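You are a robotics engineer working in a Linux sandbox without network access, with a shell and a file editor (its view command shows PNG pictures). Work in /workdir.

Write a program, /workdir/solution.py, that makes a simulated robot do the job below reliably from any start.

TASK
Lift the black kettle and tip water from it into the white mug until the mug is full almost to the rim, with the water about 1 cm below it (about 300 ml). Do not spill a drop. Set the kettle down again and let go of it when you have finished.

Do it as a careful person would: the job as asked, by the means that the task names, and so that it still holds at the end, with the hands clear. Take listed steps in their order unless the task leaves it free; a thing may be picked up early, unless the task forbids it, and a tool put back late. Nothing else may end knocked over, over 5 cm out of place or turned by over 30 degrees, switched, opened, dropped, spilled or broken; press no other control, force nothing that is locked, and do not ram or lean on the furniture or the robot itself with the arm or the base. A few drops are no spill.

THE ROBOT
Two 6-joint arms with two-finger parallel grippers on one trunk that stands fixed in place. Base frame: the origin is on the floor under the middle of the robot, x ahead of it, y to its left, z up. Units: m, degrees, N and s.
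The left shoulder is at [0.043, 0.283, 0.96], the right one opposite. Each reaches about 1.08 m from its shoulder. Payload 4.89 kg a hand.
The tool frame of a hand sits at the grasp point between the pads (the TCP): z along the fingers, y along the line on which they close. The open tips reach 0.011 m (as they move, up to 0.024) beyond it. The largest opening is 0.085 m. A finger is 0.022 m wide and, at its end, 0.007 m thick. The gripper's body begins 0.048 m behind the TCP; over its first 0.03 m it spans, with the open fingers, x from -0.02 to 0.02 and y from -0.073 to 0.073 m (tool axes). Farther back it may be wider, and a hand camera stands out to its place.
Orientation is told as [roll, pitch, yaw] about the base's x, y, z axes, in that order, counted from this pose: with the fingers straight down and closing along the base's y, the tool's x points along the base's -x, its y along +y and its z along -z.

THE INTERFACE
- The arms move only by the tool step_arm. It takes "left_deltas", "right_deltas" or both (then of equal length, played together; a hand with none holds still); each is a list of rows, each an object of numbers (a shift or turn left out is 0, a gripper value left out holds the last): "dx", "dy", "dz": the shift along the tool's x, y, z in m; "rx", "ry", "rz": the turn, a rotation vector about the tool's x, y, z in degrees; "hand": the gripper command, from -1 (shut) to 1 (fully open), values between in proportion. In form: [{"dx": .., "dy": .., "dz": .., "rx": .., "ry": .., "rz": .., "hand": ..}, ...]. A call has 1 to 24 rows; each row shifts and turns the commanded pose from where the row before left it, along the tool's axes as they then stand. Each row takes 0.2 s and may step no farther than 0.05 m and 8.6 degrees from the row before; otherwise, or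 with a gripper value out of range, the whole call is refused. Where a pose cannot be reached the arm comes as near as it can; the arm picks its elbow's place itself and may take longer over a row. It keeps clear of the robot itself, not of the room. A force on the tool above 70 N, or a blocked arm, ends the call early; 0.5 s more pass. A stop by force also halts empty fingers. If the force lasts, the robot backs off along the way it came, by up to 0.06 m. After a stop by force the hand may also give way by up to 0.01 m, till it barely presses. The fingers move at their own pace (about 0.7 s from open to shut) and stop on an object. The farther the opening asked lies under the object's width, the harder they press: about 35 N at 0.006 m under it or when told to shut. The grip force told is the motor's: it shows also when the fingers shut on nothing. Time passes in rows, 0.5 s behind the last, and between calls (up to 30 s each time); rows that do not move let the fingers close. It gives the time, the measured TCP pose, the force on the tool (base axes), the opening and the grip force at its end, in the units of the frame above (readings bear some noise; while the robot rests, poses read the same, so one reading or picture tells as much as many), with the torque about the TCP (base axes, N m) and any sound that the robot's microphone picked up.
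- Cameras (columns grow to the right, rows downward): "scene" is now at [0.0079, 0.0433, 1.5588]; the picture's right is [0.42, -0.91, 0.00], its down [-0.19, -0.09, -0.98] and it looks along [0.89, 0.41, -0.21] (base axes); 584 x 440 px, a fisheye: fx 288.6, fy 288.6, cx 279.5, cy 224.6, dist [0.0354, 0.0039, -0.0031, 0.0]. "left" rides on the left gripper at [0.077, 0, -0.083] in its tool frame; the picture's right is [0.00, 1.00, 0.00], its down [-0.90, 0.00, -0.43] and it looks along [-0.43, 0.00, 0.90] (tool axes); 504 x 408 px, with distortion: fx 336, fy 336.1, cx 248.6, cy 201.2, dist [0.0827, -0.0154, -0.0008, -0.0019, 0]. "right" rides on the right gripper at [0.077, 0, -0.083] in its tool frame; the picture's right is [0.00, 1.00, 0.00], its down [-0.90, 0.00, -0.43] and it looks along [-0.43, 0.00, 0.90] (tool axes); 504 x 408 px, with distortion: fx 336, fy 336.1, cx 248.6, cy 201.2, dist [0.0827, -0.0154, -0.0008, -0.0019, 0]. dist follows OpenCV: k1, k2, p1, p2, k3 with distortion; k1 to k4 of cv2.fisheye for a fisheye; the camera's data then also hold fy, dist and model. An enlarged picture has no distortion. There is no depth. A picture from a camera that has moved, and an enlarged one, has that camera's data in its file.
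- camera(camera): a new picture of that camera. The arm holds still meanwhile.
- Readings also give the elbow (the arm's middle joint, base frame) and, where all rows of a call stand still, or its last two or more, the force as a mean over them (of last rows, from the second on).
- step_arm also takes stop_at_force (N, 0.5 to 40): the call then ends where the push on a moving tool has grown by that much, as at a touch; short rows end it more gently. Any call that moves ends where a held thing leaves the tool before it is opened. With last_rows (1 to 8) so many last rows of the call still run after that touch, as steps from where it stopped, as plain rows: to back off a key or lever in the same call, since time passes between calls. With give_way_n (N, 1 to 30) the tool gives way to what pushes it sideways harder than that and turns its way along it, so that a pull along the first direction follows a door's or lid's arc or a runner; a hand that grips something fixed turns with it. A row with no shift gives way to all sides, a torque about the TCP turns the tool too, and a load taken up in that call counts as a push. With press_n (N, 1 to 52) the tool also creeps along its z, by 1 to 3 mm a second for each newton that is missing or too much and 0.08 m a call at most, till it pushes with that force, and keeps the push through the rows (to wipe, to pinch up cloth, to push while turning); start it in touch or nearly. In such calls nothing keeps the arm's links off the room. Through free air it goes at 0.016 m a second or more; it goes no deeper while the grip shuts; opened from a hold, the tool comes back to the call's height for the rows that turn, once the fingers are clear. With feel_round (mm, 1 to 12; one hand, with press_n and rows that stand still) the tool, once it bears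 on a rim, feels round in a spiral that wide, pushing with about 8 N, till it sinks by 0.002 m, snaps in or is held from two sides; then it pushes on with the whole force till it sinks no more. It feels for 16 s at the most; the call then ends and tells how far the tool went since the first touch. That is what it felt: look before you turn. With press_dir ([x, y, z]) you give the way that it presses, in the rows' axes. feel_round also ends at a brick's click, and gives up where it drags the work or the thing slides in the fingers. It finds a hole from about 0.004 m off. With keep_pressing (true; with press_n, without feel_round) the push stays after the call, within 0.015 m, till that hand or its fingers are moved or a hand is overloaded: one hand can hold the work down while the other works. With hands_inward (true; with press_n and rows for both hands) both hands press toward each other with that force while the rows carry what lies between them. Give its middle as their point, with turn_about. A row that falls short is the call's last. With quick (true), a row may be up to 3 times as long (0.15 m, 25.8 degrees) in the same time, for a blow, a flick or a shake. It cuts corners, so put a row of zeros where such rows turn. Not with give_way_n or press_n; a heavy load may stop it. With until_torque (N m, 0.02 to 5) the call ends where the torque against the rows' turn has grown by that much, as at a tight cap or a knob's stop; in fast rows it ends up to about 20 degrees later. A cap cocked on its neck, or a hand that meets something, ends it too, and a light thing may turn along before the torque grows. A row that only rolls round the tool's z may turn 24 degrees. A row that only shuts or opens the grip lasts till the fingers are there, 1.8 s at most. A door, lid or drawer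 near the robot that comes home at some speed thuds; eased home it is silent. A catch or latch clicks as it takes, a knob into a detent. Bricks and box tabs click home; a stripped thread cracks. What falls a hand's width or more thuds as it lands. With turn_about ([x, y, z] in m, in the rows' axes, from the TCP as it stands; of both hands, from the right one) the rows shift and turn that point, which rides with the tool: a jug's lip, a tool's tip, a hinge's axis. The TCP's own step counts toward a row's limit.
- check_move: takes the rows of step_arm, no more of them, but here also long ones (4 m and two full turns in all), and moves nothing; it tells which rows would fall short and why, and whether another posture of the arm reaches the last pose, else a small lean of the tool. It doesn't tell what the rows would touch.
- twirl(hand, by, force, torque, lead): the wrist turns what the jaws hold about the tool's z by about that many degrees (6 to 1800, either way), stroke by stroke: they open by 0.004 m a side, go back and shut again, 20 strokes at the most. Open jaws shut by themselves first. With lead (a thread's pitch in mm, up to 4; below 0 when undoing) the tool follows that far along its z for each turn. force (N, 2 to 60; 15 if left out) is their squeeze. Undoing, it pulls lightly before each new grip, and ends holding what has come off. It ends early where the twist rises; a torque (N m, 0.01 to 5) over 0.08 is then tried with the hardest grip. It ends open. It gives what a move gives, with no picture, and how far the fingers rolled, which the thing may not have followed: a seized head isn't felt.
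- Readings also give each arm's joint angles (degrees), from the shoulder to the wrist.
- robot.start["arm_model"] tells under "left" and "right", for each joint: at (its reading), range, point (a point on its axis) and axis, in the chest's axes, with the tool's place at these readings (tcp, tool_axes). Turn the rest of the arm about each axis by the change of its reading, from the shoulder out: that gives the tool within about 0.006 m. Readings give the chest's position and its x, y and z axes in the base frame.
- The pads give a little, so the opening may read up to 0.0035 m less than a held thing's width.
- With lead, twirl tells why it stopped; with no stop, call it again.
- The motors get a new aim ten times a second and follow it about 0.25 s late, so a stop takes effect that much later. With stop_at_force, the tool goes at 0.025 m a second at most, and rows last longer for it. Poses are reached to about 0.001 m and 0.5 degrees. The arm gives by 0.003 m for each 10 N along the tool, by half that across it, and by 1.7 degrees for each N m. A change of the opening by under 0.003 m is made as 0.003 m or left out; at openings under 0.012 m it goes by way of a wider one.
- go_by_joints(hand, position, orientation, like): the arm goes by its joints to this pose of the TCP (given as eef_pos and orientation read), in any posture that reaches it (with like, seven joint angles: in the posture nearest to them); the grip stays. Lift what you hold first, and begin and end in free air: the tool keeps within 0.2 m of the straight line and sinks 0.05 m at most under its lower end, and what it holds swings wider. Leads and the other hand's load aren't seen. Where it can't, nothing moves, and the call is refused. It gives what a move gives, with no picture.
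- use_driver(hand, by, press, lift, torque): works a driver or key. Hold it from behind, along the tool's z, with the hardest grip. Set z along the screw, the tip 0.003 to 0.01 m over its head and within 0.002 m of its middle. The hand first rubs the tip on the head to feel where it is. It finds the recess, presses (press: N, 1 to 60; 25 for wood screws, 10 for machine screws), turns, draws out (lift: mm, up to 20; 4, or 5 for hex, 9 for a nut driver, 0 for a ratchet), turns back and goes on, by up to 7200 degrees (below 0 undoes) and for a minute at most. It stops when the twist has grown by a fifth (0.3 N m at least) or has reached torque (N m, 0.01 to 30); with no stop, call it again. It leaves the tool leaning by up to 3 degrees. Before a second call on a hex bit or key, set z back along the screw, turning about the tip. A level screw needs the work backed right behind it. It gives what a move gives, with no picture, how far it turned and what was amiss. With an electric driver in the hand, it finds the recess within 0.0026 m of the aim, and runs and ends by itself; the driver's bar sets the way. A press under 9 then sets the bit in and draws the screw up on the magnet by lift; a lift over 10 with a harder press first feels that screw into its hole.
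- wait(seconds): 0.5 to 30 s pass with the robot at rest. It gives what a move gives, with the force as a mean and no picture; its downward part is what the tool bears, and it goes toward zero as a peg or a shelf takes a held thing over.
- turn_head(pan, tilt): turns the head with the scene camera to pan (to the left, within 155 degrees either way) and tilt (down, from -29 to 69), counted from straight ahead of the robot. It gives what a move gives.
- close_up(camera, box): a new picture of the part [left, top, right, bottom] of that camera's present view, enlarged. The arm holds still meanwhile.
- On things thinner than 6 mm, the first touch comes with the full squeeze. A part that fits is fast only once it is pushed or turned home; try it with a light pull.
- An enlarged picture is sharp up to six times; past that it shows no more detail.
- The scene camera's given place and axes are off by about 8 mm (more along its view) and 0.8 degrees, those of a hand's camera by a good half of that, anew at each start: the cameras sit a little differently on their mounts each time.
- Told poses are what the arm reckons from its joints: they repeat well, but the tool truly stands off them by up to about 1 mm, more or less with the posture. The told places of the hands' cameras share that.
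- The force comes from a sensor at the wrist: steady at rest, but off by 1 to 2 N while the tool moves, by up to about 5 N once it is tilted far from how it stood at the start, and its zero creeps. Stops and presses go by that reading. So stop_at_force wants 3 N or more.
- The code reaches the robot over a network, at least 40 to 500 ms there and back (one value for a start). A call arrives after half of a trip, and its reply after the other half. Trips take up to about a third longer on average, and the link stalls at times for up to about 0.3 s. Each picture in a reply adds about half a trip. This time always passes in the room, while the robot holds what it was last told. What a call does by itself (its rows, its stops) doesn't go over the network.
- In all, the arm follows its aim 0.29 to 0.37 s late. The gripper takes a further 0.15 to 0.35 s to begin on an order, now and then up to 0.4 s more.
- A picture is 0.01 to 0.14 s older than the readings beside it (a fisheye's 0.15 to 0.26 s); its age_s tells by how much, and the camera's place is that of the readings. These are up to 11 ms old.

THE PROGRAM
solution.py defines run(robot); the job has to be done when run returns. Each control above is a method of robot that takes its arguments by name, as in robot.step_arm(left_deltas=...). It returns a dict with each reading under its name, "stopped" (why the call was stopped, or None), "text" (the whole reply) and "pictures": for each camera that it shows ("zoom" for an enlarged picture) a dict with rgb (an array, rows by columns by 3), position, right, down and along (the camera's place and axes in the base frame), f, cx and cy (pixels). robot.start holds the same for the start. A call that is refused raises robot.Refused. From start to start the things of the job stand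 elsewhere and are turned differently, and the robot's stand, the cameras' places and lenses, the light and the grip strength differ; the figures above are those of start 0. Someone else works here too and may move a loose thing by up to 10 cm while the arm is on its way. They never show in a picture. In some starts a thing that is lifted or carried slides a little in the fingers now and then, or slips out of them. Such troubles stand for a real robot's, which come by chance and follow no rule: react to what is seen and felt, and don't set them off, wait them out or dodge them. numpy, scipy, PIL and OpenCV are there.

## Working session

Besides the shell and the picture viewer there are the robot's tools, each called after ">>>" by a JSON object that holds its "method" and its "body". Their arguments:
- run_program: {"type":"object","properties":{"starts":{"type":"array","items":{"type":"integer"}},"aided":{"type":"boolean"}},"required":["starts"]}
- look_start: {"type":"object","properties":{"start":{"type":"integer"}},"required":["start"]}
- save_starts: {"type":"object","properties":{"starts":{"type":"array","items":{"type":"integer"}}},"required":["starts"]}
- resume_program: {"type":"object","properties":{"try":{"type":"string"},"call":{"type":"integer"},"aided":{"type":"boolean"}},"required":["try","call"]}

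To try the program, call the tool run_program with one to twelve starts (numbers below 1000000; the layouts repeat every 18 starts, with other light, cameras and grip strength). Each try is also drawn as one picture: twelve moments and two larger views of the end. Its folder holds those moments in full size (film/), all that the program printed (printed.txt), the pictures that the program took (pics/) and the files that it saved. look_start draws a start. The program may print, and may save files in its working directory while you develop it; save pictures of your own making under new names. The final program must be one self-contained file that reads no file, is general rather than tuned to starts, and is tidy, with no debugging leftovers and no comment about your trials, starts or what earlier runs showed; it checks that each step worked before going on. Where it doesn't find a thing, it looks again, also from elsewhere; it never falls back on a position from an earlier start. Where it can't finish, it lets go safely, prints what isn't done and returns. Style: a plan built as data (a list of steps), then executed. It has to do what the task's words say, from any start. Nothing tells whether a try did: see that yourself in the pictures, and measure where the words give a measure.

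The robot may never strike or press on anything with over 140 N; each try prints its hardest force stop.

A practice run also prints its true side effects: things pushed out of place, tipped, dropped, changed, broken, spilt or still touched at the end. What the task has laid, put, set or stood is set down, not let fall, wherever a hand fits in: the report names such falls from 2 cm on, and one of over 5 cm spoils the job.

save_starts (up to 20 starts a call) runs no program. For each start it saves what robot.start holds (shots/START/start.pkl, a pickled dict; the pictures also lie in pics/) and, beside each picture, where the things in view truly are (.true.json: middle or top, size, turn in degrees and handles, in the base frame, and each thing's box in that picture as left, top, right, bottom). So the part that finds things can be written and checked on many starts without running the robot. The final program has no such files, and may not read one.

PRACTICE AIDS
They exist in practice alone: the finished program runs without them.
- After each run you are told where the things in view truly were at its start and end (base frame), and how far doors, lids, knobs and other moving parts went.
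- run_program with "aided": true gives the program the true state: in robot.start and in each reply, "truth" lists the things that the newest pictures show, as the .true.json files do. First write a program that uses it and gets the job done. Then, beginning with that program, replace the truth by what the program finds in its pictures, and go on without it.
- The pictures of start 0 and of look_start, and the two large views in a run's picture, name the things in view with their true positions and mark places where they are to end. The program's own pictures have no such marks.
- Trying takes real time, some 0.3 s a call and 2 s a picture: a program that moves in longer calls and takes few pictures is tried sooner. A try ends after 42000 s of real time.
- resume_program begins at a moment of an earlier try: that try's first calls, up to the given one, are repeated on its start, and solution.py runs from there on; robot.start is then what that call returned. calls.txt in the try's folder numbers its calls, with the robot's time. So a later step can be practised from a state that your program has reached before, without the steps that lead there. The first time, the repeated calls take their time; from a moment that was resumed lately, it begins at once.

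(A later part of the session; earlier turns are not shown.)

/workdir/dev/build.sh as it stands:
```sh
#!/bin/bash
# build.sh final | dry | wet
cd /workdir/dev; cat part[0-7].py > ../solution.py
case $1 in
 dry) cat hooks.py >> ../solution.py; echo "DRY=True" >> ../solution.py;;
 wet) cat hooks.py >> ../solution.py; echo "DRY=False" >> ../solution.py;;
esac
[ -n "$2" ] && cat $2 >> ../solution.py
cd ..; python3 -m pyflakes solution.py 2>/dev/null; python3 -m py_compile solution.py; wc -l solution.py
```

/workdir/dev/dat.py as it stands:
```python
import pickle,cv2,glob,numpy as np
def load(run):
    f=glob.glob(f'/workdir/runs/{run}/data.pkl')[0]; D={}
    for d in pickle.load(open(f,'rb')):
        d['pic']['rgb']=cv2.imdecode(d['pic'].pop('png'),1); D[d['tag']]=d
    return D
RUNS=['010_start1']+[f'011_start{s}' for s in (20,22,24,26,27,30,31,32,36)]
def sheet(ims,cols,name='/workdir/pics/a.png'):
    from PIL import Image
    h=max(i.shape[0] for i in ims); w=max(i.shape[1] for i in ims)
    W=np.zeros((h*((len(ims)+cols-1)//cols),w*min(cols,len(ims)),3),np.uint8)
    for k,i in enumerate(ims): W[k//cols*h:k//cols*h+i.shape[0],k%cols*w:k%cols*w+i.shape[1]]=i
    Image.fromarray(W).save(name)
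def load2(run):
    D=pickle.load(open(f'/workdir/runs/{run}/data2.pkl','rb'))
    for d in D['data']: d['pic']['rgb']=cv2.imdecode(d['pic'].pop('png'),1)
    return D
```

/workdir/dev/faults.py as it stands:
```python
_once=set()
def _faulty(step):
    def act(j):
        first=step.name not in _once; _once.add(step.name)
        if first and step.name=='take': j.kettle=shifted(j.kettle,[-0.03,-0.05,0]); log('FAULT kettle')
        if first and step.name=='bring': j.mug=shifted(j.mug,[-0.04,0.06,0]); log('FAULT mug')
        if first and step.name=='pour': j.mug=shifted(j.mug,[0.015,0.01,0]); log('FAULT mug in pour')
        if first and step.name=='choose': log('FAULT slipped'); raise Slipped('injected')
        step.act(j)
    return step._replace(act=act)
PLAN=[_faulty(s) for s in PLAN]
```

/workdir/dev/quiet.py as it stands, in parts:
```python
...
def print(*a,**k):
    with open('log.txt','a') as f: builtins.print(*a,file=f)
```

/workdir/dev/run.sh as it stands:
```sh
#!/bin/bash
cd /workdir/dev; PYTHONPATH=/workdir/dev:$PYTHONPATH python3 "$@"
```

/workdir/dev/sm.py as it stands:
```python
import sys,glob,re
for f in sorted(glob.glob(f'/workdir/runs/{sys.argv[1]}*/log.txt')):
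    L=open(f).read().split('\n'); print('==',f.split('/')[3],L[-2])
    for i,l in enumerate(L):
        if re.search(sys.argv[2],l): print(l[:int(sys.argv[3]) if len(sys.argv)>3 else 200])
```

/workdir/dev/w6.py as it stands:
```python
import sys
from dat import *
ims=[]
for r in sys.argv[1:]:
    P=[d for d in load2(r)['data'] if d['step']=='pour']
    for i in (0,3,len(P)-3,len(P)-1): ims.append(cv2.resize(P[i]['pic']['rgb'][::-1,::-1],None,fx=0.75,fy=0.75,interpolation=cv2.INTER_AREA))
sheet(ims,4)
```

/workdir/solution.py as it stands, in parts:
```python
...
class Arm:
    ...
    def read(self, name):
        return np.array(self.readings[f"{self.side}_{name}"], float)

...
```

>>> {"method": "run_program", "body": {"starts": [228,220,226,219,217,200], "aided": true}}

```text
start 228: the program ran to its end; ended at 179 s after 95 calls; force stops 0; side effects: none; picture: runs/022_start228/film.png
truly, at the start (base frame, m): kettle middle [1.03, 0.077, 0.994], turned -90.0 degrees; mug middle [0.688, 0.048, 0.927], turned -153.0 degrees; microwave power dial middle [0.62, 0.397, 1.074], turned to 180.0 degrees (shut 0.0, open 180.0); microwave timer dial middle [0.62, 0.397, 0.977], turned to -0.0 degrees (shut 0.0, open 300.0); microwave door middle [0.648, 0.626, 1.021], turned to 0.0 degrees (shut 0.0, open 100.0)
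truly, at the end (base frame, m): kettle middle [1.031, 0.074, 0.994], turned -86.0 degrees; mug middle [0.688, 0.048, 0.927], turned -153.0 degrees; microwave power dial middle [0.62, 0.397, 1.074], turned to 180.0 degrees (shut 0.0, open 180.0); microwave timer dial middle [0.62, 0.397, 0.977], turned to -0.0 degrees (shut 0.0, open 300.0)
truly, parts that move: microwave power dial turns from 0 (shut) to 180 (open) degrees: 180 at the start, 180 to 180 on the way, 180 at the end; microwave timer dial turns from 0 (shut) to 300 (open) degrees: -0 at the start, -0 to -0 on the way, -0 at the end; microwave door turns from 0 (shut) to 100 (open) degrees: 0 at the start, 0 to 0 on the way, 0 at the end; kettle switch turns from 0 (shut) to 14 (open) degrees: 0 at the start, 0 to 0 on the way, 0 at the end; kettle lid turns from 0 (shut) to 82 (open) degrees: -0 at the start, -0 to -0 on the way, -0 at the end; microwave turntable turns from 0 (shut) to 90 (open) degrees: 0 at the start, 0 to 0 on the way, 0 at the end
Done: the water stands 8 mm under the rim.

start 220: the program ran to its end; ended at 159 s after 99 calls; force stops 0; side effects: none; picture: runs/022_start220/film.png
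truly, at the start (base frame, m): kettle middle [0.98, 0.027, 0.994], turned -90.0 degrees; mug middle [0.671, 0.091, 0.927], turned 48.0 degrees; microwave power dial middle [0.57, 0.347, 1.074], turned to 180.0 degrees (shut 0.0, open 180.0); microwave timer dial middle [0.57, 0.347, 0.977], turned to -0.0 degrees (shut 0.0, open 300.0); microwave door middle [0.598, 0.576, 1.021], turned to 0.0 degrees (shut 0.0, open 100.0); mug middle [0.72, -0.237, 0.927], turned 80.0 degrees; mug middle [0.76, -0.107, 0.927], turned 40.0 degrees
truly, at the end (base frame, m): kettle middle [0.984, 0.026, 0.994], turned -85.0 degrees; mug middle [0.671, 0.091, 0.927], turned 48.0 degrees; microwave power dial middle [0.57, 0.347, 1.074], turned to 180.0 degrees (shut 0.0, open 180.0); microwave timer dial middle [0.57, 0.347, 0.977], turned to -0.0 degrees (shut 0.0, open 300.0); microwave door middle [0.598, 0.576, 1.021], turned to 0.0 degrees (shut 0.0, open 100.0)
truly, parts that move: microwave power dial turns from 0 (shut) to 180 (open) degrees: 180 at the start, 180 to 180 on the way, 180 at the end; microwave timer dial turns from 0 (shut) to 300 (open) degrees: -0 at the start, -0 to -0 on the way, -0 at the end; microwave door turns from 0 (shut) to 100 (open) degrees: 0 at the start, 0 to 0 on the way, 0 at the end; kettle lid turns from 0 (shut) to 82 (open) degrees: -0 at the start, -0 to -0 on the way, -0 at the end; kettle switch turns from 0 (shut) to 14 (open) degrees: 0 at the start, 0 to 0 on the way, 0 at the end; microwave turntable turns from 0 (shut) to 90 (open) degrees: 0 at the start, 0 to 0 on the way, 0 at the end; worktop joint sample loose half slides from 0 (shut) to 6 (open) mm: -0 at the start, -0 to -0 on the way, -0 at the end
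Done: the water stands 10 mm under the rim.

start 226: the program ran to its end; ended at 151 s after 97 calls; force stops 0; side effects: none; picture: runs/022_start226/film.png
truly, at the start (base frame, m): kettle middle [1.03, 0.027, 0.994], turned -90.0 degrees; mug middle [0.735, 0.071, 0.927], turned 121.0 degrees; microwave power dial middle [0.62, 0.347, 1.074], turned to 180.0 degrees (shut 0.0, open 180.0)
truly, at the end (base frame, m): kettle middle [1.033, 0.026, 0.994], turned -85.0 degrees; mug middle [0.735, 0.071, 0.927], turned 121.0 degrees; microwave power dial middle [0.62, 0.347, 1.074], turned to 180.0 degrees (shut 0.0, open 180.0); microwave timer dial middle [0.62, 0.347, 0.977], turned to -0.0 degrees (shut 0.0, open 300.0); microwave door middle [0.648, 0.576, 1.021], turned to 0.0 degrees (shut 0.0, open 100.0)
truly, parts that move: microwave power dial turns from 0 (shut) to 180 (open) degrees: 180 at the start, 180 to 180 on the way, 180 at the end; microwave timer dial turns from 0 (shut) to 300 (open) degrees: -0 at the start, -0 to -0 on the way, -0 at the end; microwave door turns from 0 (shut) to 100 (open) degrees: 0 at the start, 0 to 0 on the way, 0 at the end; kettle lid turns from 0 (shut) to 82 (open) degrees: -0 at the start, -0 to -0 on the way, -0 at the end; kettle switch turns from 0 (shut) to 14 (open) degrees: 0 at the start, 0 to 0 on the way, 0 at the end; microwave turntable turns from 0 (shut) to 90 (open) degrees: 0 at the start, 0 to 0 on the way, 0 at the end
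Done: the water stands 11 mm under the rim.

start 219: the program ran to its end; ended at 158 s after 97 calls; force stops 0; side effects: none; picture: runs/022_start219/film.png
truly, at the start (base frame, m): kettle middle [0.98, 0.027, 0.994], turned -90.0 degrees; mug middle [0.695, -0.036, 0.927], turned -12.0 degrees; microwave power dial middle [0.57, 0.347, 1.074], turned to 180.0 degrees (shut 0.0, open 180.0); microwave timer dial middle [0.57, 0.347, 0.977], turned to -0.0 degrees (shut 0.0, open 300.0)
truly, at the end (base frame, m): kettle middle [0.98, 0.027, 0.994], turned -86.0 degrees; mug middle [0.695, -0.036, 0.927], turned -11.0 degrees; microwave power dial middle [0.57, 0.347, 1.074], turned to 180.0 degrees (shut 0.0, open 180.0); microwave timer dial middle [0.57, 0.347, 0.977], turned to -0.0 degrees (shut 0.0, open 300.0); microwave door middle [0.598, 0.576, 1.021], turned to 0.0 degrees (shut 0.0, open 100.0)
truly, parts that move: microwave power dial turns from 0 (shut) to 180 (open) degrees: 180 at the start, 180 to 180 on the way, 180 at the end; microwave timer dial turns from 0 (shut) to 300 (open) degrees: -0 at the start, -0 to -0 on the way, -0 at the end; microwave door turns from 0 (shut) to 100 (open) degrees: 0 at the start, 0 to 0 on the way, 0 at the end; kettle switch turns from 0 (shut) to 14 (open) degrees: 0 at the start, 0 to 0 on the way, 0 at the end; kettle lid turns from 0 (shut) to 82 (open) degrees: -0 at the start, -0 to -0 on the way, -0 at the end; microwave turntable turns from 0 (shut) to 90 (open) degrees: 0 at the start, 0 to 0 on the way, 0 at the end
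Done: the water stands 10 mm under the rim.

start 217: the program ran to its end; ended at 147 s after 99 calls; force stops 0; side effects: none; picture: runs/022_start217/film.png
truly, at the start (base frame, m): kettle middle [1.03, 0.077, 0.994], turned -90.0 degrees; mug middle [0.792, 0.141, 0.927], turned 17.0 degrees; microwave power dial middle [0.62, 0.397, 1.074], turned to 180.0 degrees (shut 0.0, open 180.0); microwave timer dial middle [0.62, 0.397, 0.977], turned to -0.0 degrees (shut 0.0, open 300.0)
truly, at the end (base frame, m): kettle middle [1.033, 0.078, 0.994], turned -85.0 degrees; mug middle [0.792, 0.141, 0.927], turned 17.0 degrees; microwave power dial middle [0.62, 0.397, 1.074], turned to 180.0 degrees (shut 0.0, open 180.0); microwave timer dial middle [0.62, 0.397, 0.977], turned to -0.0 degrees (shut 0.0, open 300.0)
truly, parts that move: microwave power dial turns from 0 (shut) to 180 (open) degrees: 180 at the start, 180 to 180 on the way, 180 at the end; microwave timer dial turns from 0 (shut) to 300 (open) degrees: -0 at the start, -0 to -0 on the way, -0 at the end; microwave door turns from 0 (shut) to 100 (open) degrees: 0 at the start, 0 to 0 on the way, 0 at the end; kettle lid turns from 0 (shut) to 82 (open) degrees: -0 at the start, -0 to -0 on the way, -0 at the end; kettle switch turns from 0 (shut) to 14 (open) degrees: 0 at the start, 0 to 0 on the way, 0 at the end; microwave turntable turns from 0 (shut) to 90 (open) degrees: 0 at the start, 0 to 0 on the way, 0 at the end
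Done: the water stands 9 mm under the rim.

start 200: the program ran to its end; ended at 156 s after 98 calls; force stops 0; side effects: none; picture: runs/022_start200/film.png
truly, at the start (base frame, m): kettle middle [1.03, 0.027, 0.994], turned -90.0 degrees; mug middle [0.775, 0.016, 0.927], turned -55.0 degrees; microwave power dial middle [0.62, 0.347, 1.074], turned to 180.0 degrees (shut 0.0, open 180.0); microwave timer dial middle [0.62, 0.347, 0.977], turned to -0.0 degrees (shut 0.0, open 300.0)
truly, at the end (base frame, m): kettle middle [1.034, 0.026, 0.994], turned -85.0 degrees; mug middle [0.775, 0.016, 0.927], turned -55.0 degrees; microwave power dial middle [0.62, 0.347, 1.074], turned to 180.0 degrees (shut 0.0, open 180.0); microwave timer dial middle [0.62, 0.347, 0.977], turned to -0.0 degrees (shut 0.0, open 300.0); microwave door middle [0.648, 0.576, 1.021], turned to 0.0 degrees (shut 0.0, open 100.0)
truly, parts that move: microwave power dial turns from 0 (shut) to 180 (open) degrees: 180 at the start, 180 to 180 on the way, 180 at the end; microwave timer dial turns from 0 (shut) to 300 (open) degrees: -0 at the start, -0 to -0 on the way, -0 at the end; microwave door turns from 0 (shut) to 100 (open) degrees: 0 at the start, 0 to 0 on the way, 0 at the end; kettle lid turns from 0 (shut) to 82 (open) degrees: -0 at the start, -0 to -0 on the way, -0 at the end; kettle switch turns from 0 (shut) to 14 (open) degrees: 0 at the start, 0 to 0 on the way, 0 at the end; microwave turntable turns from 0 (shut) to 90 (open) degrees: 0 at the start, 0 to 0 on the way, 0 at the end; worktop joint sample loose half slides from 0 (shut) to 6 (open) mm: -0 at the start, -0 to -0 on the way, -0 at the end
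Done: the water stands 10 mm under the rim.
```

```bash
cd /workdir/dev; python3 sm.py 022 "lip swing|TROUBLE|refused|follow|yaw" 150 | cut -c1-150 | head -120; python3 w6.py 022_start228 022_start220 022_start226 022_start217
```

```text
== 022_start200 END 156.3
   yaw 150 170 mug [0.7648 0.032 ]
   lip swing [-0.2  0.   0.4] believed [-12.6   7.5  51.5] true [-10.8   7.3  49.4] cpu 5.72
   lip swing [-0.1 -0.  -0. ] believed [-11.9   6.5  20.6] true [-10.1   6.9  18.7] cpu 5.80
   lip swing [-0.1 -0.  -0.3] believed [-12.2   7.3  10.3] true [-9.4  7.9  8.8] cpu 5.95
   lip swing [ 1.8 -0.  -2.7] believed [-12.8  -1.7   9.6] true [-8.4 -1.2  8.4] cpu 6.07
   lip swing [ 2.5 -0.  -3. ] believed [-12.4   6.2   9.9] true [-7.9  6.4  8.8] cpu 6.20
   lip swing [ 2.9 -0.  -3.3] believed [-11.3   5.9  10.1] true [-6.6  6.   8.5] cpu 6.33
   lip swing [ 2.7 -0.  -3.3] believed [-11.9   7.9   9.3] true [-6.5  8.2  8.4] cpu 6.45
   lip swing [ 2.8 -0.  -3.9] believed [-13.1   6.7  14.5] true [-8.4  6.9 14.5] cpu 6.64
   follow right stopped in row 12 (right hand): the force on the tool changed by as much as was asked; the commanded pose now  goal [ 1.028  -0.0645  
== 022_start217 END 147.2
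   yaw 130 160 mug [0.7741 0.1368]
   lip swing [-0.5  0.   0.2] believed [-10.8   8.3  52.8] true [-10.4   6.9  52.4] cpu 6.03
   lip swing [-0.8 -0.   0.3] believed [-9.2  7.8 24.5] true [-8.   6.2 24.7] cpu 6.10
   lip swing [-1.8 -0.   0. ] believed [-9.8  5.7 11.3] true [-7.1  4.8 12. ] cpu 6.23
   lip swing [-3.  -0.  -0.6] believed [-9.7  5.1 11.3] true [-7.2  5.1 11.7] cpu 6.35
   lip swing [-2.7 -0.  -0.6] believed [-8.6  6.1 11.4] true [-5.4  5.9 12.2] cpu 6.47
   lip swing [-2.4 -0.  -0.8] believed [-9.4  6.5 11.1] true [-5.9  6.1 11.6] cpu 6.60
   lip swing [-2.1 -0.  -0.7] believed [-10.    6.2  10.9] true [-6.5  5.2 11.2] cpu 6.72
   lip swing [-1.2 -0.  -1. ] believed [-10.1   4.9  14.6] true [-7.1  4.4 16.1] cpu 6.95
   follow right stopped in row 12 (right hand): the force on the tool changed by as much as was asked; the commanded pose now  goal [ 1.0282 -0.0138  
   follow right it fell short goal [ 0.33 -0.4   1.27] at [ 0.3298 -0.3948  1.2796] [-23.6 -28.9  89.9  60.9  90.6 -23.5]
== 022_start219 END 158.2
   yaw 150 170 mug [ 0.6765 -0.0314]
   camera move refused [ 0.4261 -0.1633  1.2894]
   camera move refused [ 0.4261 -0.1633  1.2894]
   lip swing [-0.2  0.   0.2] believed [-11.8   8.   69.6] true [-10.2   7.9  67.3] cpu 5.70
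   lip swing [ 0.1 -0.  -0.2] believed [-10.7   7.3  26. ] true [-9.3  7.4 23.1] cpu 5.78
   lip swing [ 0.4 -0.  -0.2] believed [-11.4   8.3  10.4] true [-9.5  9.3  7.7] cpu 5.92
   lip swing [ 0.2 -0.  -0.2] believed [-11.4   8.6  10.5] true [-9.1  9.1  8.7] cpu 6.06
   lip swing [ 0.4 -0.  -0.3] believed [-11.1   8.7  11.2] true [-8.5  9.2  9.2] cpu 6.19
   lip swing [ 0.2 -0.  -0.1] believed [-11.1   8.2  11.4] true [-9.4  7.8  9. ] cpu 6.32
   lip swing [ 0.5 -0.  -0.3] believed [-11.4   7.   10.8] true [-9.3  7.   8.6] cpu 6.44
   lip swing [ 0.3  0.  -0.5] believed [-12.2   8.1  20.9] true [-9.6  8.6 19.4] cpu 6.65
   follow right stopped in row 12 (right hand): the force on the tool changed by as much as was asked; the commanded pose now  goal [ 0.9743 -0.0621  
== 022_start220 END 158.9
   yaw 160 180 mug [0.6596 0.0784]
   lip swing [-0.2  0.   0.6] believed [-11.3   9.4  62.4] true [-9.6  7.9 62. ] cpu 5.69
   lip swing [-0.   0.   0.3] believed [-10.5   5.3  21.1] true [-7.9  3.9 21.3] cpu 5.77
   lip swing [-0.5 -0.  -1.3] believed [-10.2   0.7  10.5] true [-5.5 -0.2 11.3] cpu 5.91
   lip swing [ 2.6 -0.1 -5.1] believed [-10.4  -9.2  10.8] true [-4.4 -9.3 11.8] cpu 6.03
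   lip swing [ 3.6 -0.1 -4.7] believed [-10.8   6.8   9.8] true [-4.5  5.5 10.7] cpu 6.17
   lip swing [ 3.9 -0.1 -4.9] believed [-11.3   5.6   9.2] true [-5.1  4.5  9.7] cpu 6.30
   lip swing [ 4.1 -0.1 -5. ] believed [-10.7   6.    9.8] true [-4.4  4.4 10.2] cpu 6.43
   lip swing [ 4.6 -0.1 -5.1] believed [-11.    6.5  48.5] true [-7.2  5.7 48.9] cpu 6.64
   follow right stopped in row 11 (right hand): the force on the tool changed by as much as was asked; the commanded pose now  goal [ 0.9785 -0.0645  
== 022_start226 END 151.0
   yaw 130 160 mug [0.7435 0.0555]
   lip swing [ 0.1  0.  -0.1] believed [-10.5   7.5  51.6] true [-9.8  5.2 49.3] cpu 5.73
   lip swing [ 0.1 -0.   0.1] believed [-11.4   6.9  19.8] true [-10.3   4.3  18.8] cpu 5.82
   lip swing [-0.3  0.  -4.1] believed [-9.8 -7.7 10.5] true [-7.  -8.8 10.1] cpu 5.96
   lip swing [ 0.8 -0.  -4. ] believed [-10.2   5.6  10. ] true [-6.8  4.5  9.9] cpu 6.08
   lip swing [ 1.4 -0.1 -4.3] believed [-10.2   5.1   9.5] true [-6.   3.7  9.5] cpu 6.20
   lip swing [ 2.3 -0.1 -5.1] believed [-11.4   2.7   9.9] true [-5.9  0.3 10.2] cpu 6.32
   lip swing [ 2.5 -0.1 -5.1] believed [-10.8   6.6   9.4] true [-5.2  4.5  9.7] cpu 6.44
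   lip swing [ 3.5 -0.1 -5.1] believed [-12.    6.5  13. ] true [-7.9  5.3 13.7] cpu 6.67
   follow right stopped in row 12 (right hand): the force on the tool changed by as much as was asked; the commanded pose now  goal [ 1.0291 -0.0646  
== 022_start228 END 179.0
   yaw 150 170 mug [0.7049 0.0576]
   lip swing [-0.1  0.   0.2] believed [-10.8   5.8  53.2] true [-9.   7.3 52.9] cpu 6.01
   lip swing [ 0.1  0.  -0. ] believed [-9.7  4.5 21.8] true [-8.7  5.9 20.6] cpu 6.09
   lip swing [-0.4  0.   0.1] believed [-10.5   4.7  10.9] true [-8.7  6.3 10.3] cpu 6.25
   lip swing [-0.5  0.   0. ] believed [-10.2   4.   10.7] true [-9.2  4.8  9.8] cpu 6.38
   lip swing [-0.1  0.   0.1] believed [-10.4   3.6  11.6] true [-8.2  4.8 10.4] cpu 6.53
   lip swing [-0.3  0.   0.1] believed [-12.1   8.6   9.8] true [-10.1   9.1   8.7] cpu 6.67
   lip swing [ 0.  0. -0.] believed [-13.4   8.   14. ] true [-11.    8.9  13.9] cpu 6.93
   follow right stopped in row 13 (right hand): the force on the tool changed by as much as was asked; the commanded pose now  goal [ 1.0215 -0.0114  
```

View /workdir/pics/a.png

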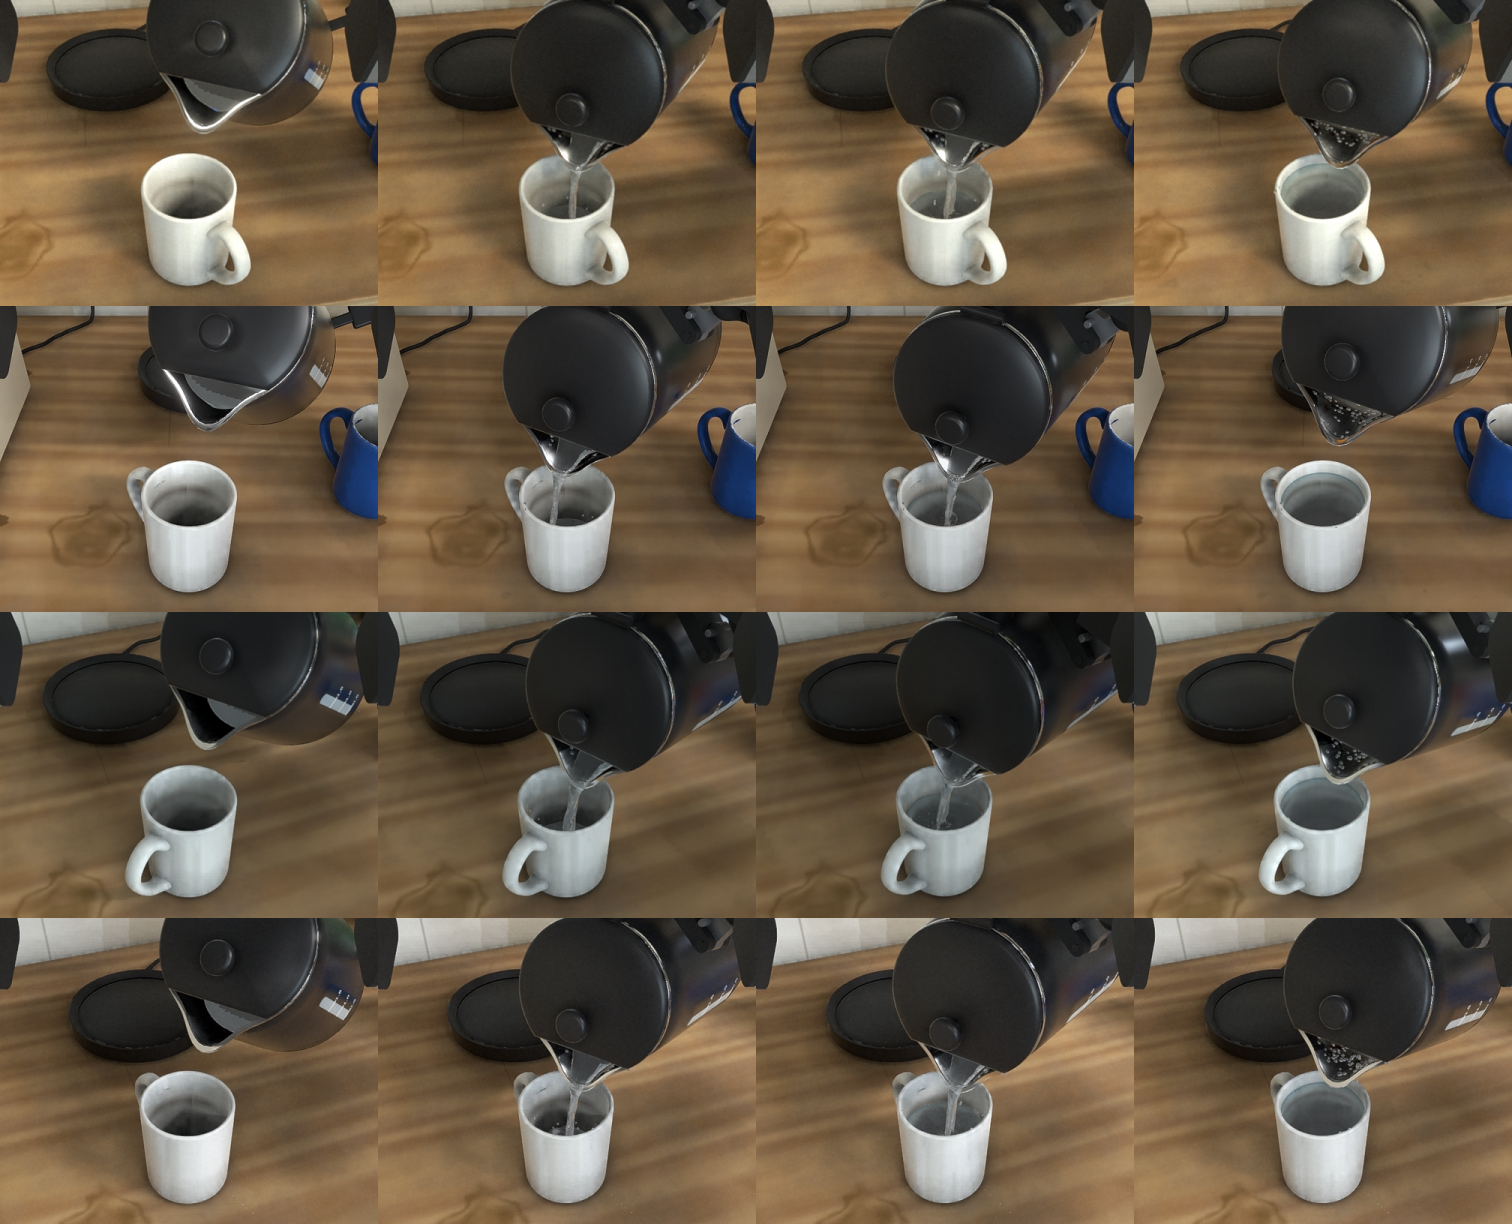

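```bash
cd /workdir/dev; grep -E "STEP|tip|see|load|depth" ../runs/022_start228/log.txt | cut -c1-170; cat z3.py; ./run.sh z3.py 022_start228 022_start220 022_start226 022_start217 022_start219 022_start200
```

```text
STEP survey 0.0
STEP measure 6.0
STEP take 21.0
STEP lift 44.1
   load 14.11
STEP choose 58.0
STEP bring 63.3
STEP aim 81.0
   mug [0.7048 0.0565 0.8822] depth None
STEP pour 92.0
   tip 95.20..97.30 [55.0, 56.3, 57.7, 59.0, 60.3, 61.7, 63.0, 64.4, 65.7] F [  1.9  -2.8 -12.4] 43.7 cpu 6.05
   see t 97.47 None onset 70.70 (guess 70.70) true foot [ 0.8925 -0.057   0.9858] y149.1 t65.0 r-1.4 lip [0.7093 0.047  0.9978]
   tip 98.20..100.70 [65.7, 66.7, 67.7, 68.7, 69.7, 70.7, 71.7, 72.7, 73.7, 74.7, 75.7] F [  1.2  -2.9 -12.6] 44.2 cpu 6.20
   see t 100.98 None onset 70.70 (guess 70.70) true foot [ 0.8908 -0.0577  1.0124] y147.5 t75.1 r-2.7 lip [0.7092 0.0467 0.9875]
   tip 101.60..103.10 [75.7, 76.3, 76.9, 77.5, 78.1, 78.7] F [  1.7  -3.  -12.4] 44.0 cpu 6.34
   see t 103.39 0.0645 onset 71.50 (guess 70.70) true foot [ 0.8903 -0.0563  1.0226] y146.3 t78.0 r-3.9 lip [0.7103 0.0478 0.987 ]
   tip 104.00..105.50 [78.7, 79.3, 79.9, 80.5, 81.1, 81.7] F [  1.7  -2.6 -11.7] 43.5 cpu 6.48
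   see t 105.77 0.0425 onset 71.14 (guess 70.70) true foot [ 0.8877 -0.0552  1.0329] y146.3 t80.7 r-3.7 lip [0.7096 0.0483 0.9876]
   tip 106.50..108.00 [81.1, 81.7, 82.3, 82.9, 83.5, 84.1] F [  1.3  -2.6 -10.8] 43.9 cpu 6.62
   see t 108.27 0.023 onset 70.86 (guess 70.70) true foot [ 0.8857 -0.0572  1.0418] y149.3 t83.7 r-1.0 lip [0.709  0.0436 0.9859]
   tip 109.10..113.20 [84.1, 84.4, 84.4, 84.4, 84.4, 84.4, 84.4, 84.4, 84.4, 84.4, 84.4, 82.4, 80.4, 78.4, 76.4, 74.4, 72.4, 70.4, 68.4] F [ 0.9 -1.8 -9.1] 43.8 cpu 6.86
   see t 115.00 0.008 onset 70.62 (guess 70.70) true foot [ 0.8931 -0.061   0.9918] y150.0 t68.5 r-0.4 lip [0.7098 0.0434 0.9911]
   mug [0.7048 0.0565 0.8822] depth 0.008
STEP take back 115.0
   tip 115.90..117.80 [68.4, 66.5, 64.6, 62.7, 60.8, 58.8, 56.9, 55.0] F [  0.7  -2.2 -10.9] 43.7 cpu 6.97
STEP set down 140.4
STEP let go 158.6
   load -0.53
STEP withdraw 174.5
import sys
from dat import *
ims=[]
for r in sys.argv[1:]:
    P=[d for d in load2(r)['data'] if d['step']=='pour']
    a,b=[cv2.GaussianBlur(P[i]['pic']['rgb'][::-1,::-1].astype(np.float32),(0,0),1.2) for i in (1,-1)]
    b*=np.median(a/(b+1e-3),axis=(0,1))
    d=np.clip(128+5*(b-a),0,255).astype(np.uint8)
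    ims+=[cv2.resize(x,None,fx=0.75,fy=0.75,interpolation=cv2.INTER_AREA) for x in ((255*(P[2]['pic']['rgb'][::-1,::-1]/255)**0.7).astype(np.uint8),d)]
sheet(ims,4)
```

View /workdir/pics/a.png

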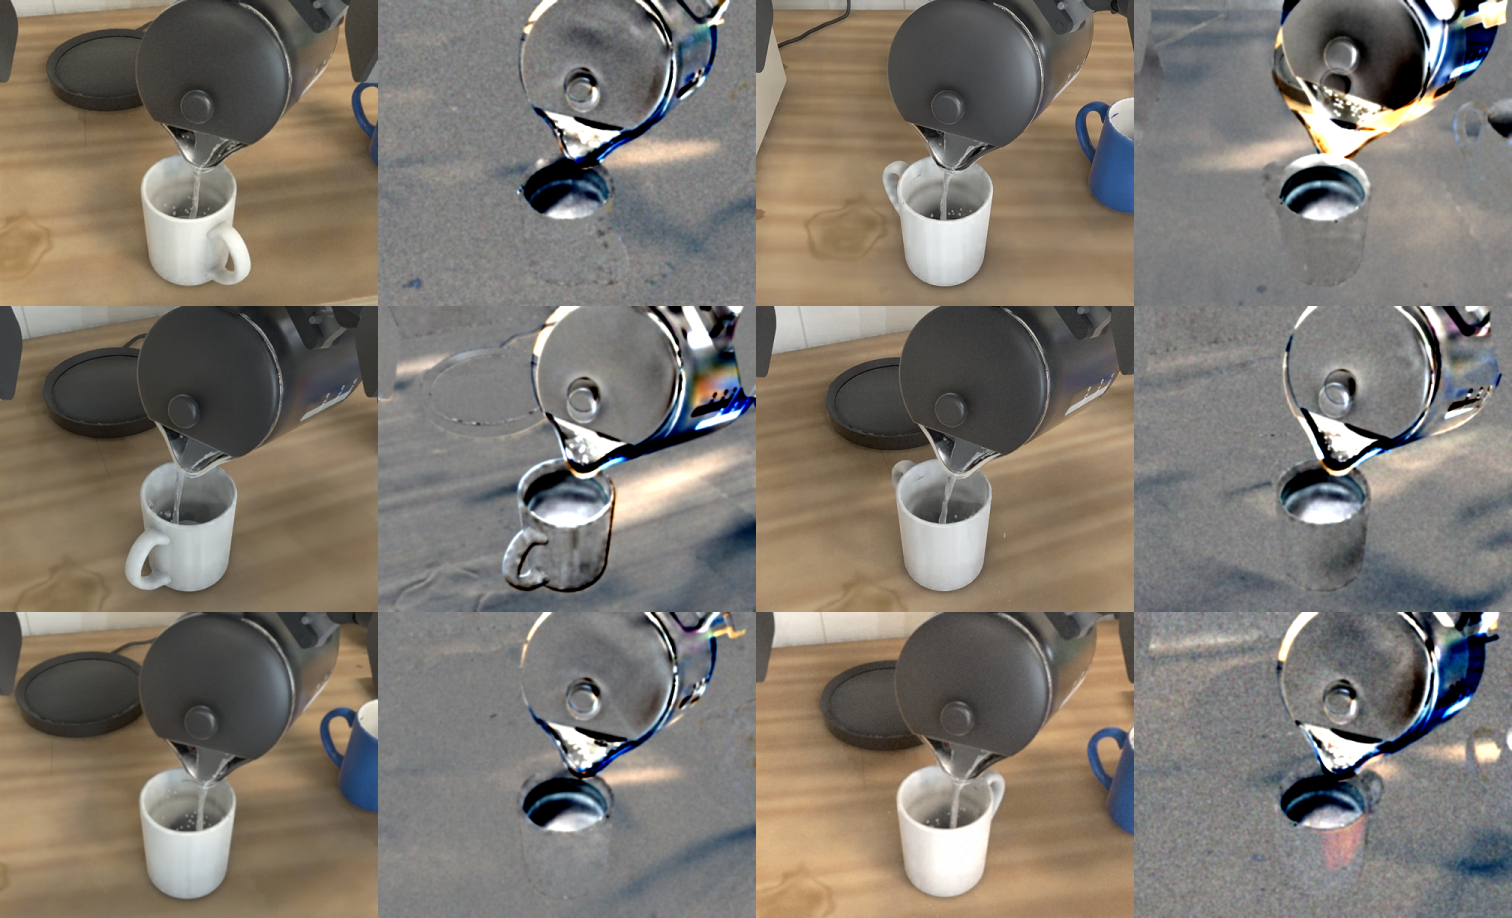

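```bash
cd /workdir/dev
./build.sh final; cd ..; python3 - <<'E'
import ast,re,collections
s=open('solution.py').read(); t=ast.parse(s)
names=set()
for n in ast.walk(t):
    if isinstance(n,(ast.FunctionDef,ast.ClassDef)): names.add(n.name)
    if isinstance(n,ast.Name) and isinstance(n.ctx,ast.Store): names.add(n.id)
    if isinstance(n,ast.Attribute) and isinstance(n.ctx,ast.Store): names.add(n.attr)
print([n for n in names if len(re.findall(r'\b'+n+r'\b',s))<2])
print([l for l in s.split('\n') if len(l)>120], re.findall(r'open\(|pickle|truth|imwrite|time\.sleep',s))
E
grep -n "#" solution.py | grep -v -- "----" | cut -c1-140; tail -c 300 solution.py | cat -A | tail -5
```

```text
1208 solution.py
[]
[] []
16:BENCH = 0.88                # height of the bench top
17:LOW_CLUTTER = BENCH + 0.035  # the kettle stays above this, clear of its base and of flat things
18:ABOVE_MUGS = BENCH + 0.125   # and above this while it is carried
19:WANTED_DEPTH = 0.010        # of the water under the rim
24:LIP_LEFT_OF_MIDDLE = 0.008  # in a weak grip, the spout may swing to its right as the kettle is tipped
25:LEAST_DIP = 25.0            # of the fingers; any flatter, and the forearm sinks onto the mugs
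26:MOST_LEAN = 7.0             # a kettle that hangs more askew goes on turning and needs a new grip
27:ARM_GAP = 0.025             # between the two arms
28:HANDLE_OPENING = 0.1        # gripper command at which a finger fits between handle and body
31:FOUND = 0.5                 # share of a silhouette that has to lie on edges of the picture
146:# parts: convex point sets whose outline is measured; cover: parts that only hide outline;
147:# facing: for a mark on a surface, the direction from which it can be seen.
150:# The kettle's frame: origin in the middle of its foot, x towards the spout, z up.
184:# What stands on the bench: its shapes, a round body to search for, the height of its frame above
185:# the bench, the height and radius of a ball around it, and how unsure its yaw is.
191:# The hands, in their tool frames, as far as they can hide something from a camera.
410:DEEPEST_SEEN = 0.072    # deeper water may be out of the camera's sight
454:    USUAL_WEIGHT, USUAL_ONSET, DEGREES_PER_NEWTON = 14.1, 70.7, 3.3    # with half a litre in the kettle
458:    TILT_PER_ROW, OPENING_TILT_PER_ROW = 0.6, 1.0    # a trickle spatters, so the stream is opened briskly
462:        surplus *= surplus ** 2 / (surplus ** 2 + 1)    # a fraction of a newton is mostly sensor noise
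691:# Views for the left camera, the best first: azimuth, elevation, distance.
697:# Ways to grip the handle, the steadiest first, the others for more reach: swing, dip, depth.
700:SWING_AT_TOUCH = 0.002    # of the kettle's foot towards the spout, as the base takes the weight
714:        self.kettle = self.mug = self.base = None    # poses on the bench
716:        self.at_handle = False                       # the fingers are round the handle or near it
717:        self.held = self.held_upright = None         # the kettle's pose in the tool frame
718:        self.swing = np.eye(3)                       # how it has turned there since it was last measured
719:        self.idle_force = None                       # what the empty hand reads in its grip pose
720:        self.pour_yaw = self.pour_azimuth = None     # where the spout points, where the camera stands
721:        self.dry_steps = self.dry_force = None       # the mug's wall and the hand's load before the pour
819:        spin[1] = 0    # from the front, a change of tilt does not show well enough
1101:        self.held, self.swing = self.held_upright, np.eye(3)    # upright, it sags in the hand again
1166:# act does the step and worked checks it. After trouble the plan goes on at the step named by retry,
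1167:# and after trouble in every try at the one named by give_up.
            else:$
                name = step.retry if again else step.give_up$
    missing = [step.text for step in PLAN if step.name not in done]$
    print("Not done: " + "; ".join(missing) if missing else$
          f"Done: the water stands {1000 * job.depth:.0f} mm under the rim.")$
```

```bash
cd /workdir/dev; ./build.sh dry faults.py
```

```text
1306 solution.py
```

>>> {"method": "run_program", "body": {"starts": [217,220,230], "aided": true}}

```text
start 217: the program ran to its end; ended at 280 s after 190 calls; force stops 0; side effects: none; picture: runs/023_start217/film.png
truly, at the start (base frame, m): kettle middle [1.03, 0.077, 0.994], turned -90.0 degrees; mug middle [0.792, 0.141, 0.927], turned 17.0 degrees; microwave power dial middle [0.62, 0.397, 1.074], turned to 180.0 degrees (shut 0.0, open 180.0); microwave timer dial middle [0.62, 0.397, 0.977], turned to -0.0 degrees (shut 0.0, open 300.0)
truly, at the end (base frame, m): kettle middle [1.036, 0.073, 0.994], turned -77.0 degrees; mug middle [0.792, 0.141, 0.927], turned 17.0 degrees; microwave power dial middle [0.62, 0.397, 1.074], turned to 180.0 degrees (shut 0.0, open 180.0); microwave timer dial middle [0.62, 0.397, 0.977], turned to -0.0 degrees (shut 0.0, open 300.0)
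truly, parts that move: microwave power dial turns from 0 (shut) to 180 (open) degrees: 180 at the start, 180 to 180 on the way, 180 at the end; microwave timer dial turns from 0 (shut) to 300 (open) degrees: -0 at the start, -0 to -0 on the way, -0 at the end; microwave door turns from 0 (shut) to 100 (open) degrees: 0 at the start, 0 to 0 on the way, 0 at the end; kettle lid turns from 0 (shut) to 82 (open) degrees: -0 at the start, -0 to -0 on the way, -0 at the end; kettle switch turns from 0 (shut) to 14 (open) degrees: 0 at the start, 0 to 0 on the way, 0 at the end; microwave turntable turns from 0 (shut) to 90 (open) degrees: 0 at the start, 0 to 0 on the way, 0 at the end
Could not take the kettle's handle: the kettle is not where it was
Could not choose a side to pour from: injected
Could not bring the kettle over the mug: the mug is not where it was
Could not choose a side to pour from: the kettle has turned in the fingers
Could not measure kettle and mug: the kettle's handle is out of reach
Could not measure kettle and mug: the kettle's handle is out of reach
Could not measure kettle and mug: the kettle's handle is out of reach
Not done: bring the kettle over the mug; aim the spout; fill the mug; carry the kettle back; set the kettle on its base

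start 220: the program ran to its end; ended at 315 s after 178 calls; force stops 0; side effects: spilled 4 ml or g; something was spilt; picture: runs/023_start220/film.png
truly, at the start (base frame, m): kettle middle [0.98, 0.027, 0.994], turned -90.0 degrees; mug middle [0.671, 0.091, 0.927], turned 48.0 degrees; microwave power dial middle [0.57, 0.347, 1.074], turned to 180.0 degrees (shut 0.0, open 180.0); microwave timer dial middle [0.57, 0.347, 0.977], turned to -0.0 degrees (shut 0.0, open 300.0); microwave door middle [0.598, 0.576, 1.021], turned to 0.0 degrees (shut 0.0, open 100.0); mug middle [0.72, -0.237, 0.927], turned 80.0 degrees; mug middle [0.76, -0.107, 0.927], turned 40.0 degrees
truly, at the end (base frame, m): kettle middle [1.084, -0.173, 0.978], turned -39.0 degrees; mug middle [0.671, 0.091, 0.927], turned 48.0 degrees; microwave power dial middle [0.57, 0.347, 1.074], turned to 180.0 degrees (shut 0.0, open 180.0); microwave timer dial middle [0.57, 0.347, 0.977], turned to -0.0 degrees (shut 0.0, open 300.0); microwave door middle [0.598, 0.576, 1.021], turned to 0.0 degrees (shut 0.0, open 100.0)
truly, parts that move: microwave power dial turns from 0 (shut) to 180 (open) degrees: 180 at the start, 180 to 180 on the way, 180 at the end; microwave timer dial turns from 0 (shut) to 300 (open) degrees: -0 at the start, -0 to -0 on the way, -0 at the end; microwave door turns from 0 (shut) to 100 (open) degrees: 0 at the start, 0 to 0 on the way, 0 at the end; kettle lid turns from 0 (shut) to 82 (open) degrees: -0 at the start, -0 to -0 on the way, -0 at the end; kettle switch turns from 0 (shut) to 14 (open) degrees: 0 at the start, 0 to 0 on the way, 0 at the end; microwave turntable turns from 0 (shut) to 90 (open) degrees: 0 at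 the start, 0 to 0 on the way, 0 at the end; worktop joint sample loose half slides from 0 (shut) to 6 (open) mm: -0 at the start, -0 to -0 on the way, -0 at the end
Could not take the kettle's handle: the kettle is not where it was
Could not choose a side to pour from: injected
Could not bring the kettle over the mug: the mug is not where it was
Could not fill the mug: the mug is not where it was
Could not carry the kettle back: the kettle is not in the hand
Not done: carry the kettle back; set the kettle on its base

start 230: the program ran to its end; ended at 326 s after 190 calls; force stops 0; side effects: none; picture: runs/023_start230/film.png
truly, at the start (base frame, m): kettle middle [0.98, 0.077, 0.994], turned -90.0 degrees; mug middle [0.725, -0.074, 0.927], turned 157.0 degrees; microwave power dial middle [0.57, 0.397, 1.074], turned to 180.0 degrees (shut 0.0, open 180.0)
truly, at the end (base frame, m): kettle middle [0.985, 0.077, 0.994], turned -83.0 degrees; mug middle [0.725, -0.074, 0.927], turned 157.0 degrees; microwave power dial middle [0.57, 0.397, 1.074], turned to 180.0 degrees (shut 0.0, open 180.0); microwave timer dial middle [0.57, 0.397, 0.977], turned to -0.0 degrees (shut 0.0, open 300.0); microwave door middle [0.598, 0.626, 1.021], turned to 0.0 degrees (shut 0.0, open 100.0)
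truly, parts that move: microwave power dial turns from 0 (shut) to 180 (open) degrees: 180 at the start, 180 to 180 on the way, 180 at the end; microwave timer dial turns from 0 (shut) to 300 (open) degrees: -0 at the start, -0 to -0 on the way, -0 at the end; microwave door turns from 0 (shut) to 100 (open) degrees: 0 at the start, 0 to 0 on the way, 0 at the end; kettle switch turns from 0 (shut) to 14 (open) degrees: 0 at the start, 0 to 0 on the way, 0 at the end; kettle lid turns from 0 (shut) to 82 (open) degrees: -0 at the start, -0 to -0 on the way, -0 at the end; microwave turntable turns from 0 (shut) to 90 (open) degrees: 0 at the start, 0 to 0 on the way, 0 at the end; lunch box lid turns from 0 (shut) to 105 (open) degrees: -0 at the start, -0 to -0 on the way, -0 at the end
Could not take the kettle's handle: the kettle is not where it was
Could not choose a side to pour from: injected
Could not bring the kettle over the mug: the mug is not where it was
Could not fill the mug: the mug is not where it was
Done: the water stands 0 mm under the rim.
```

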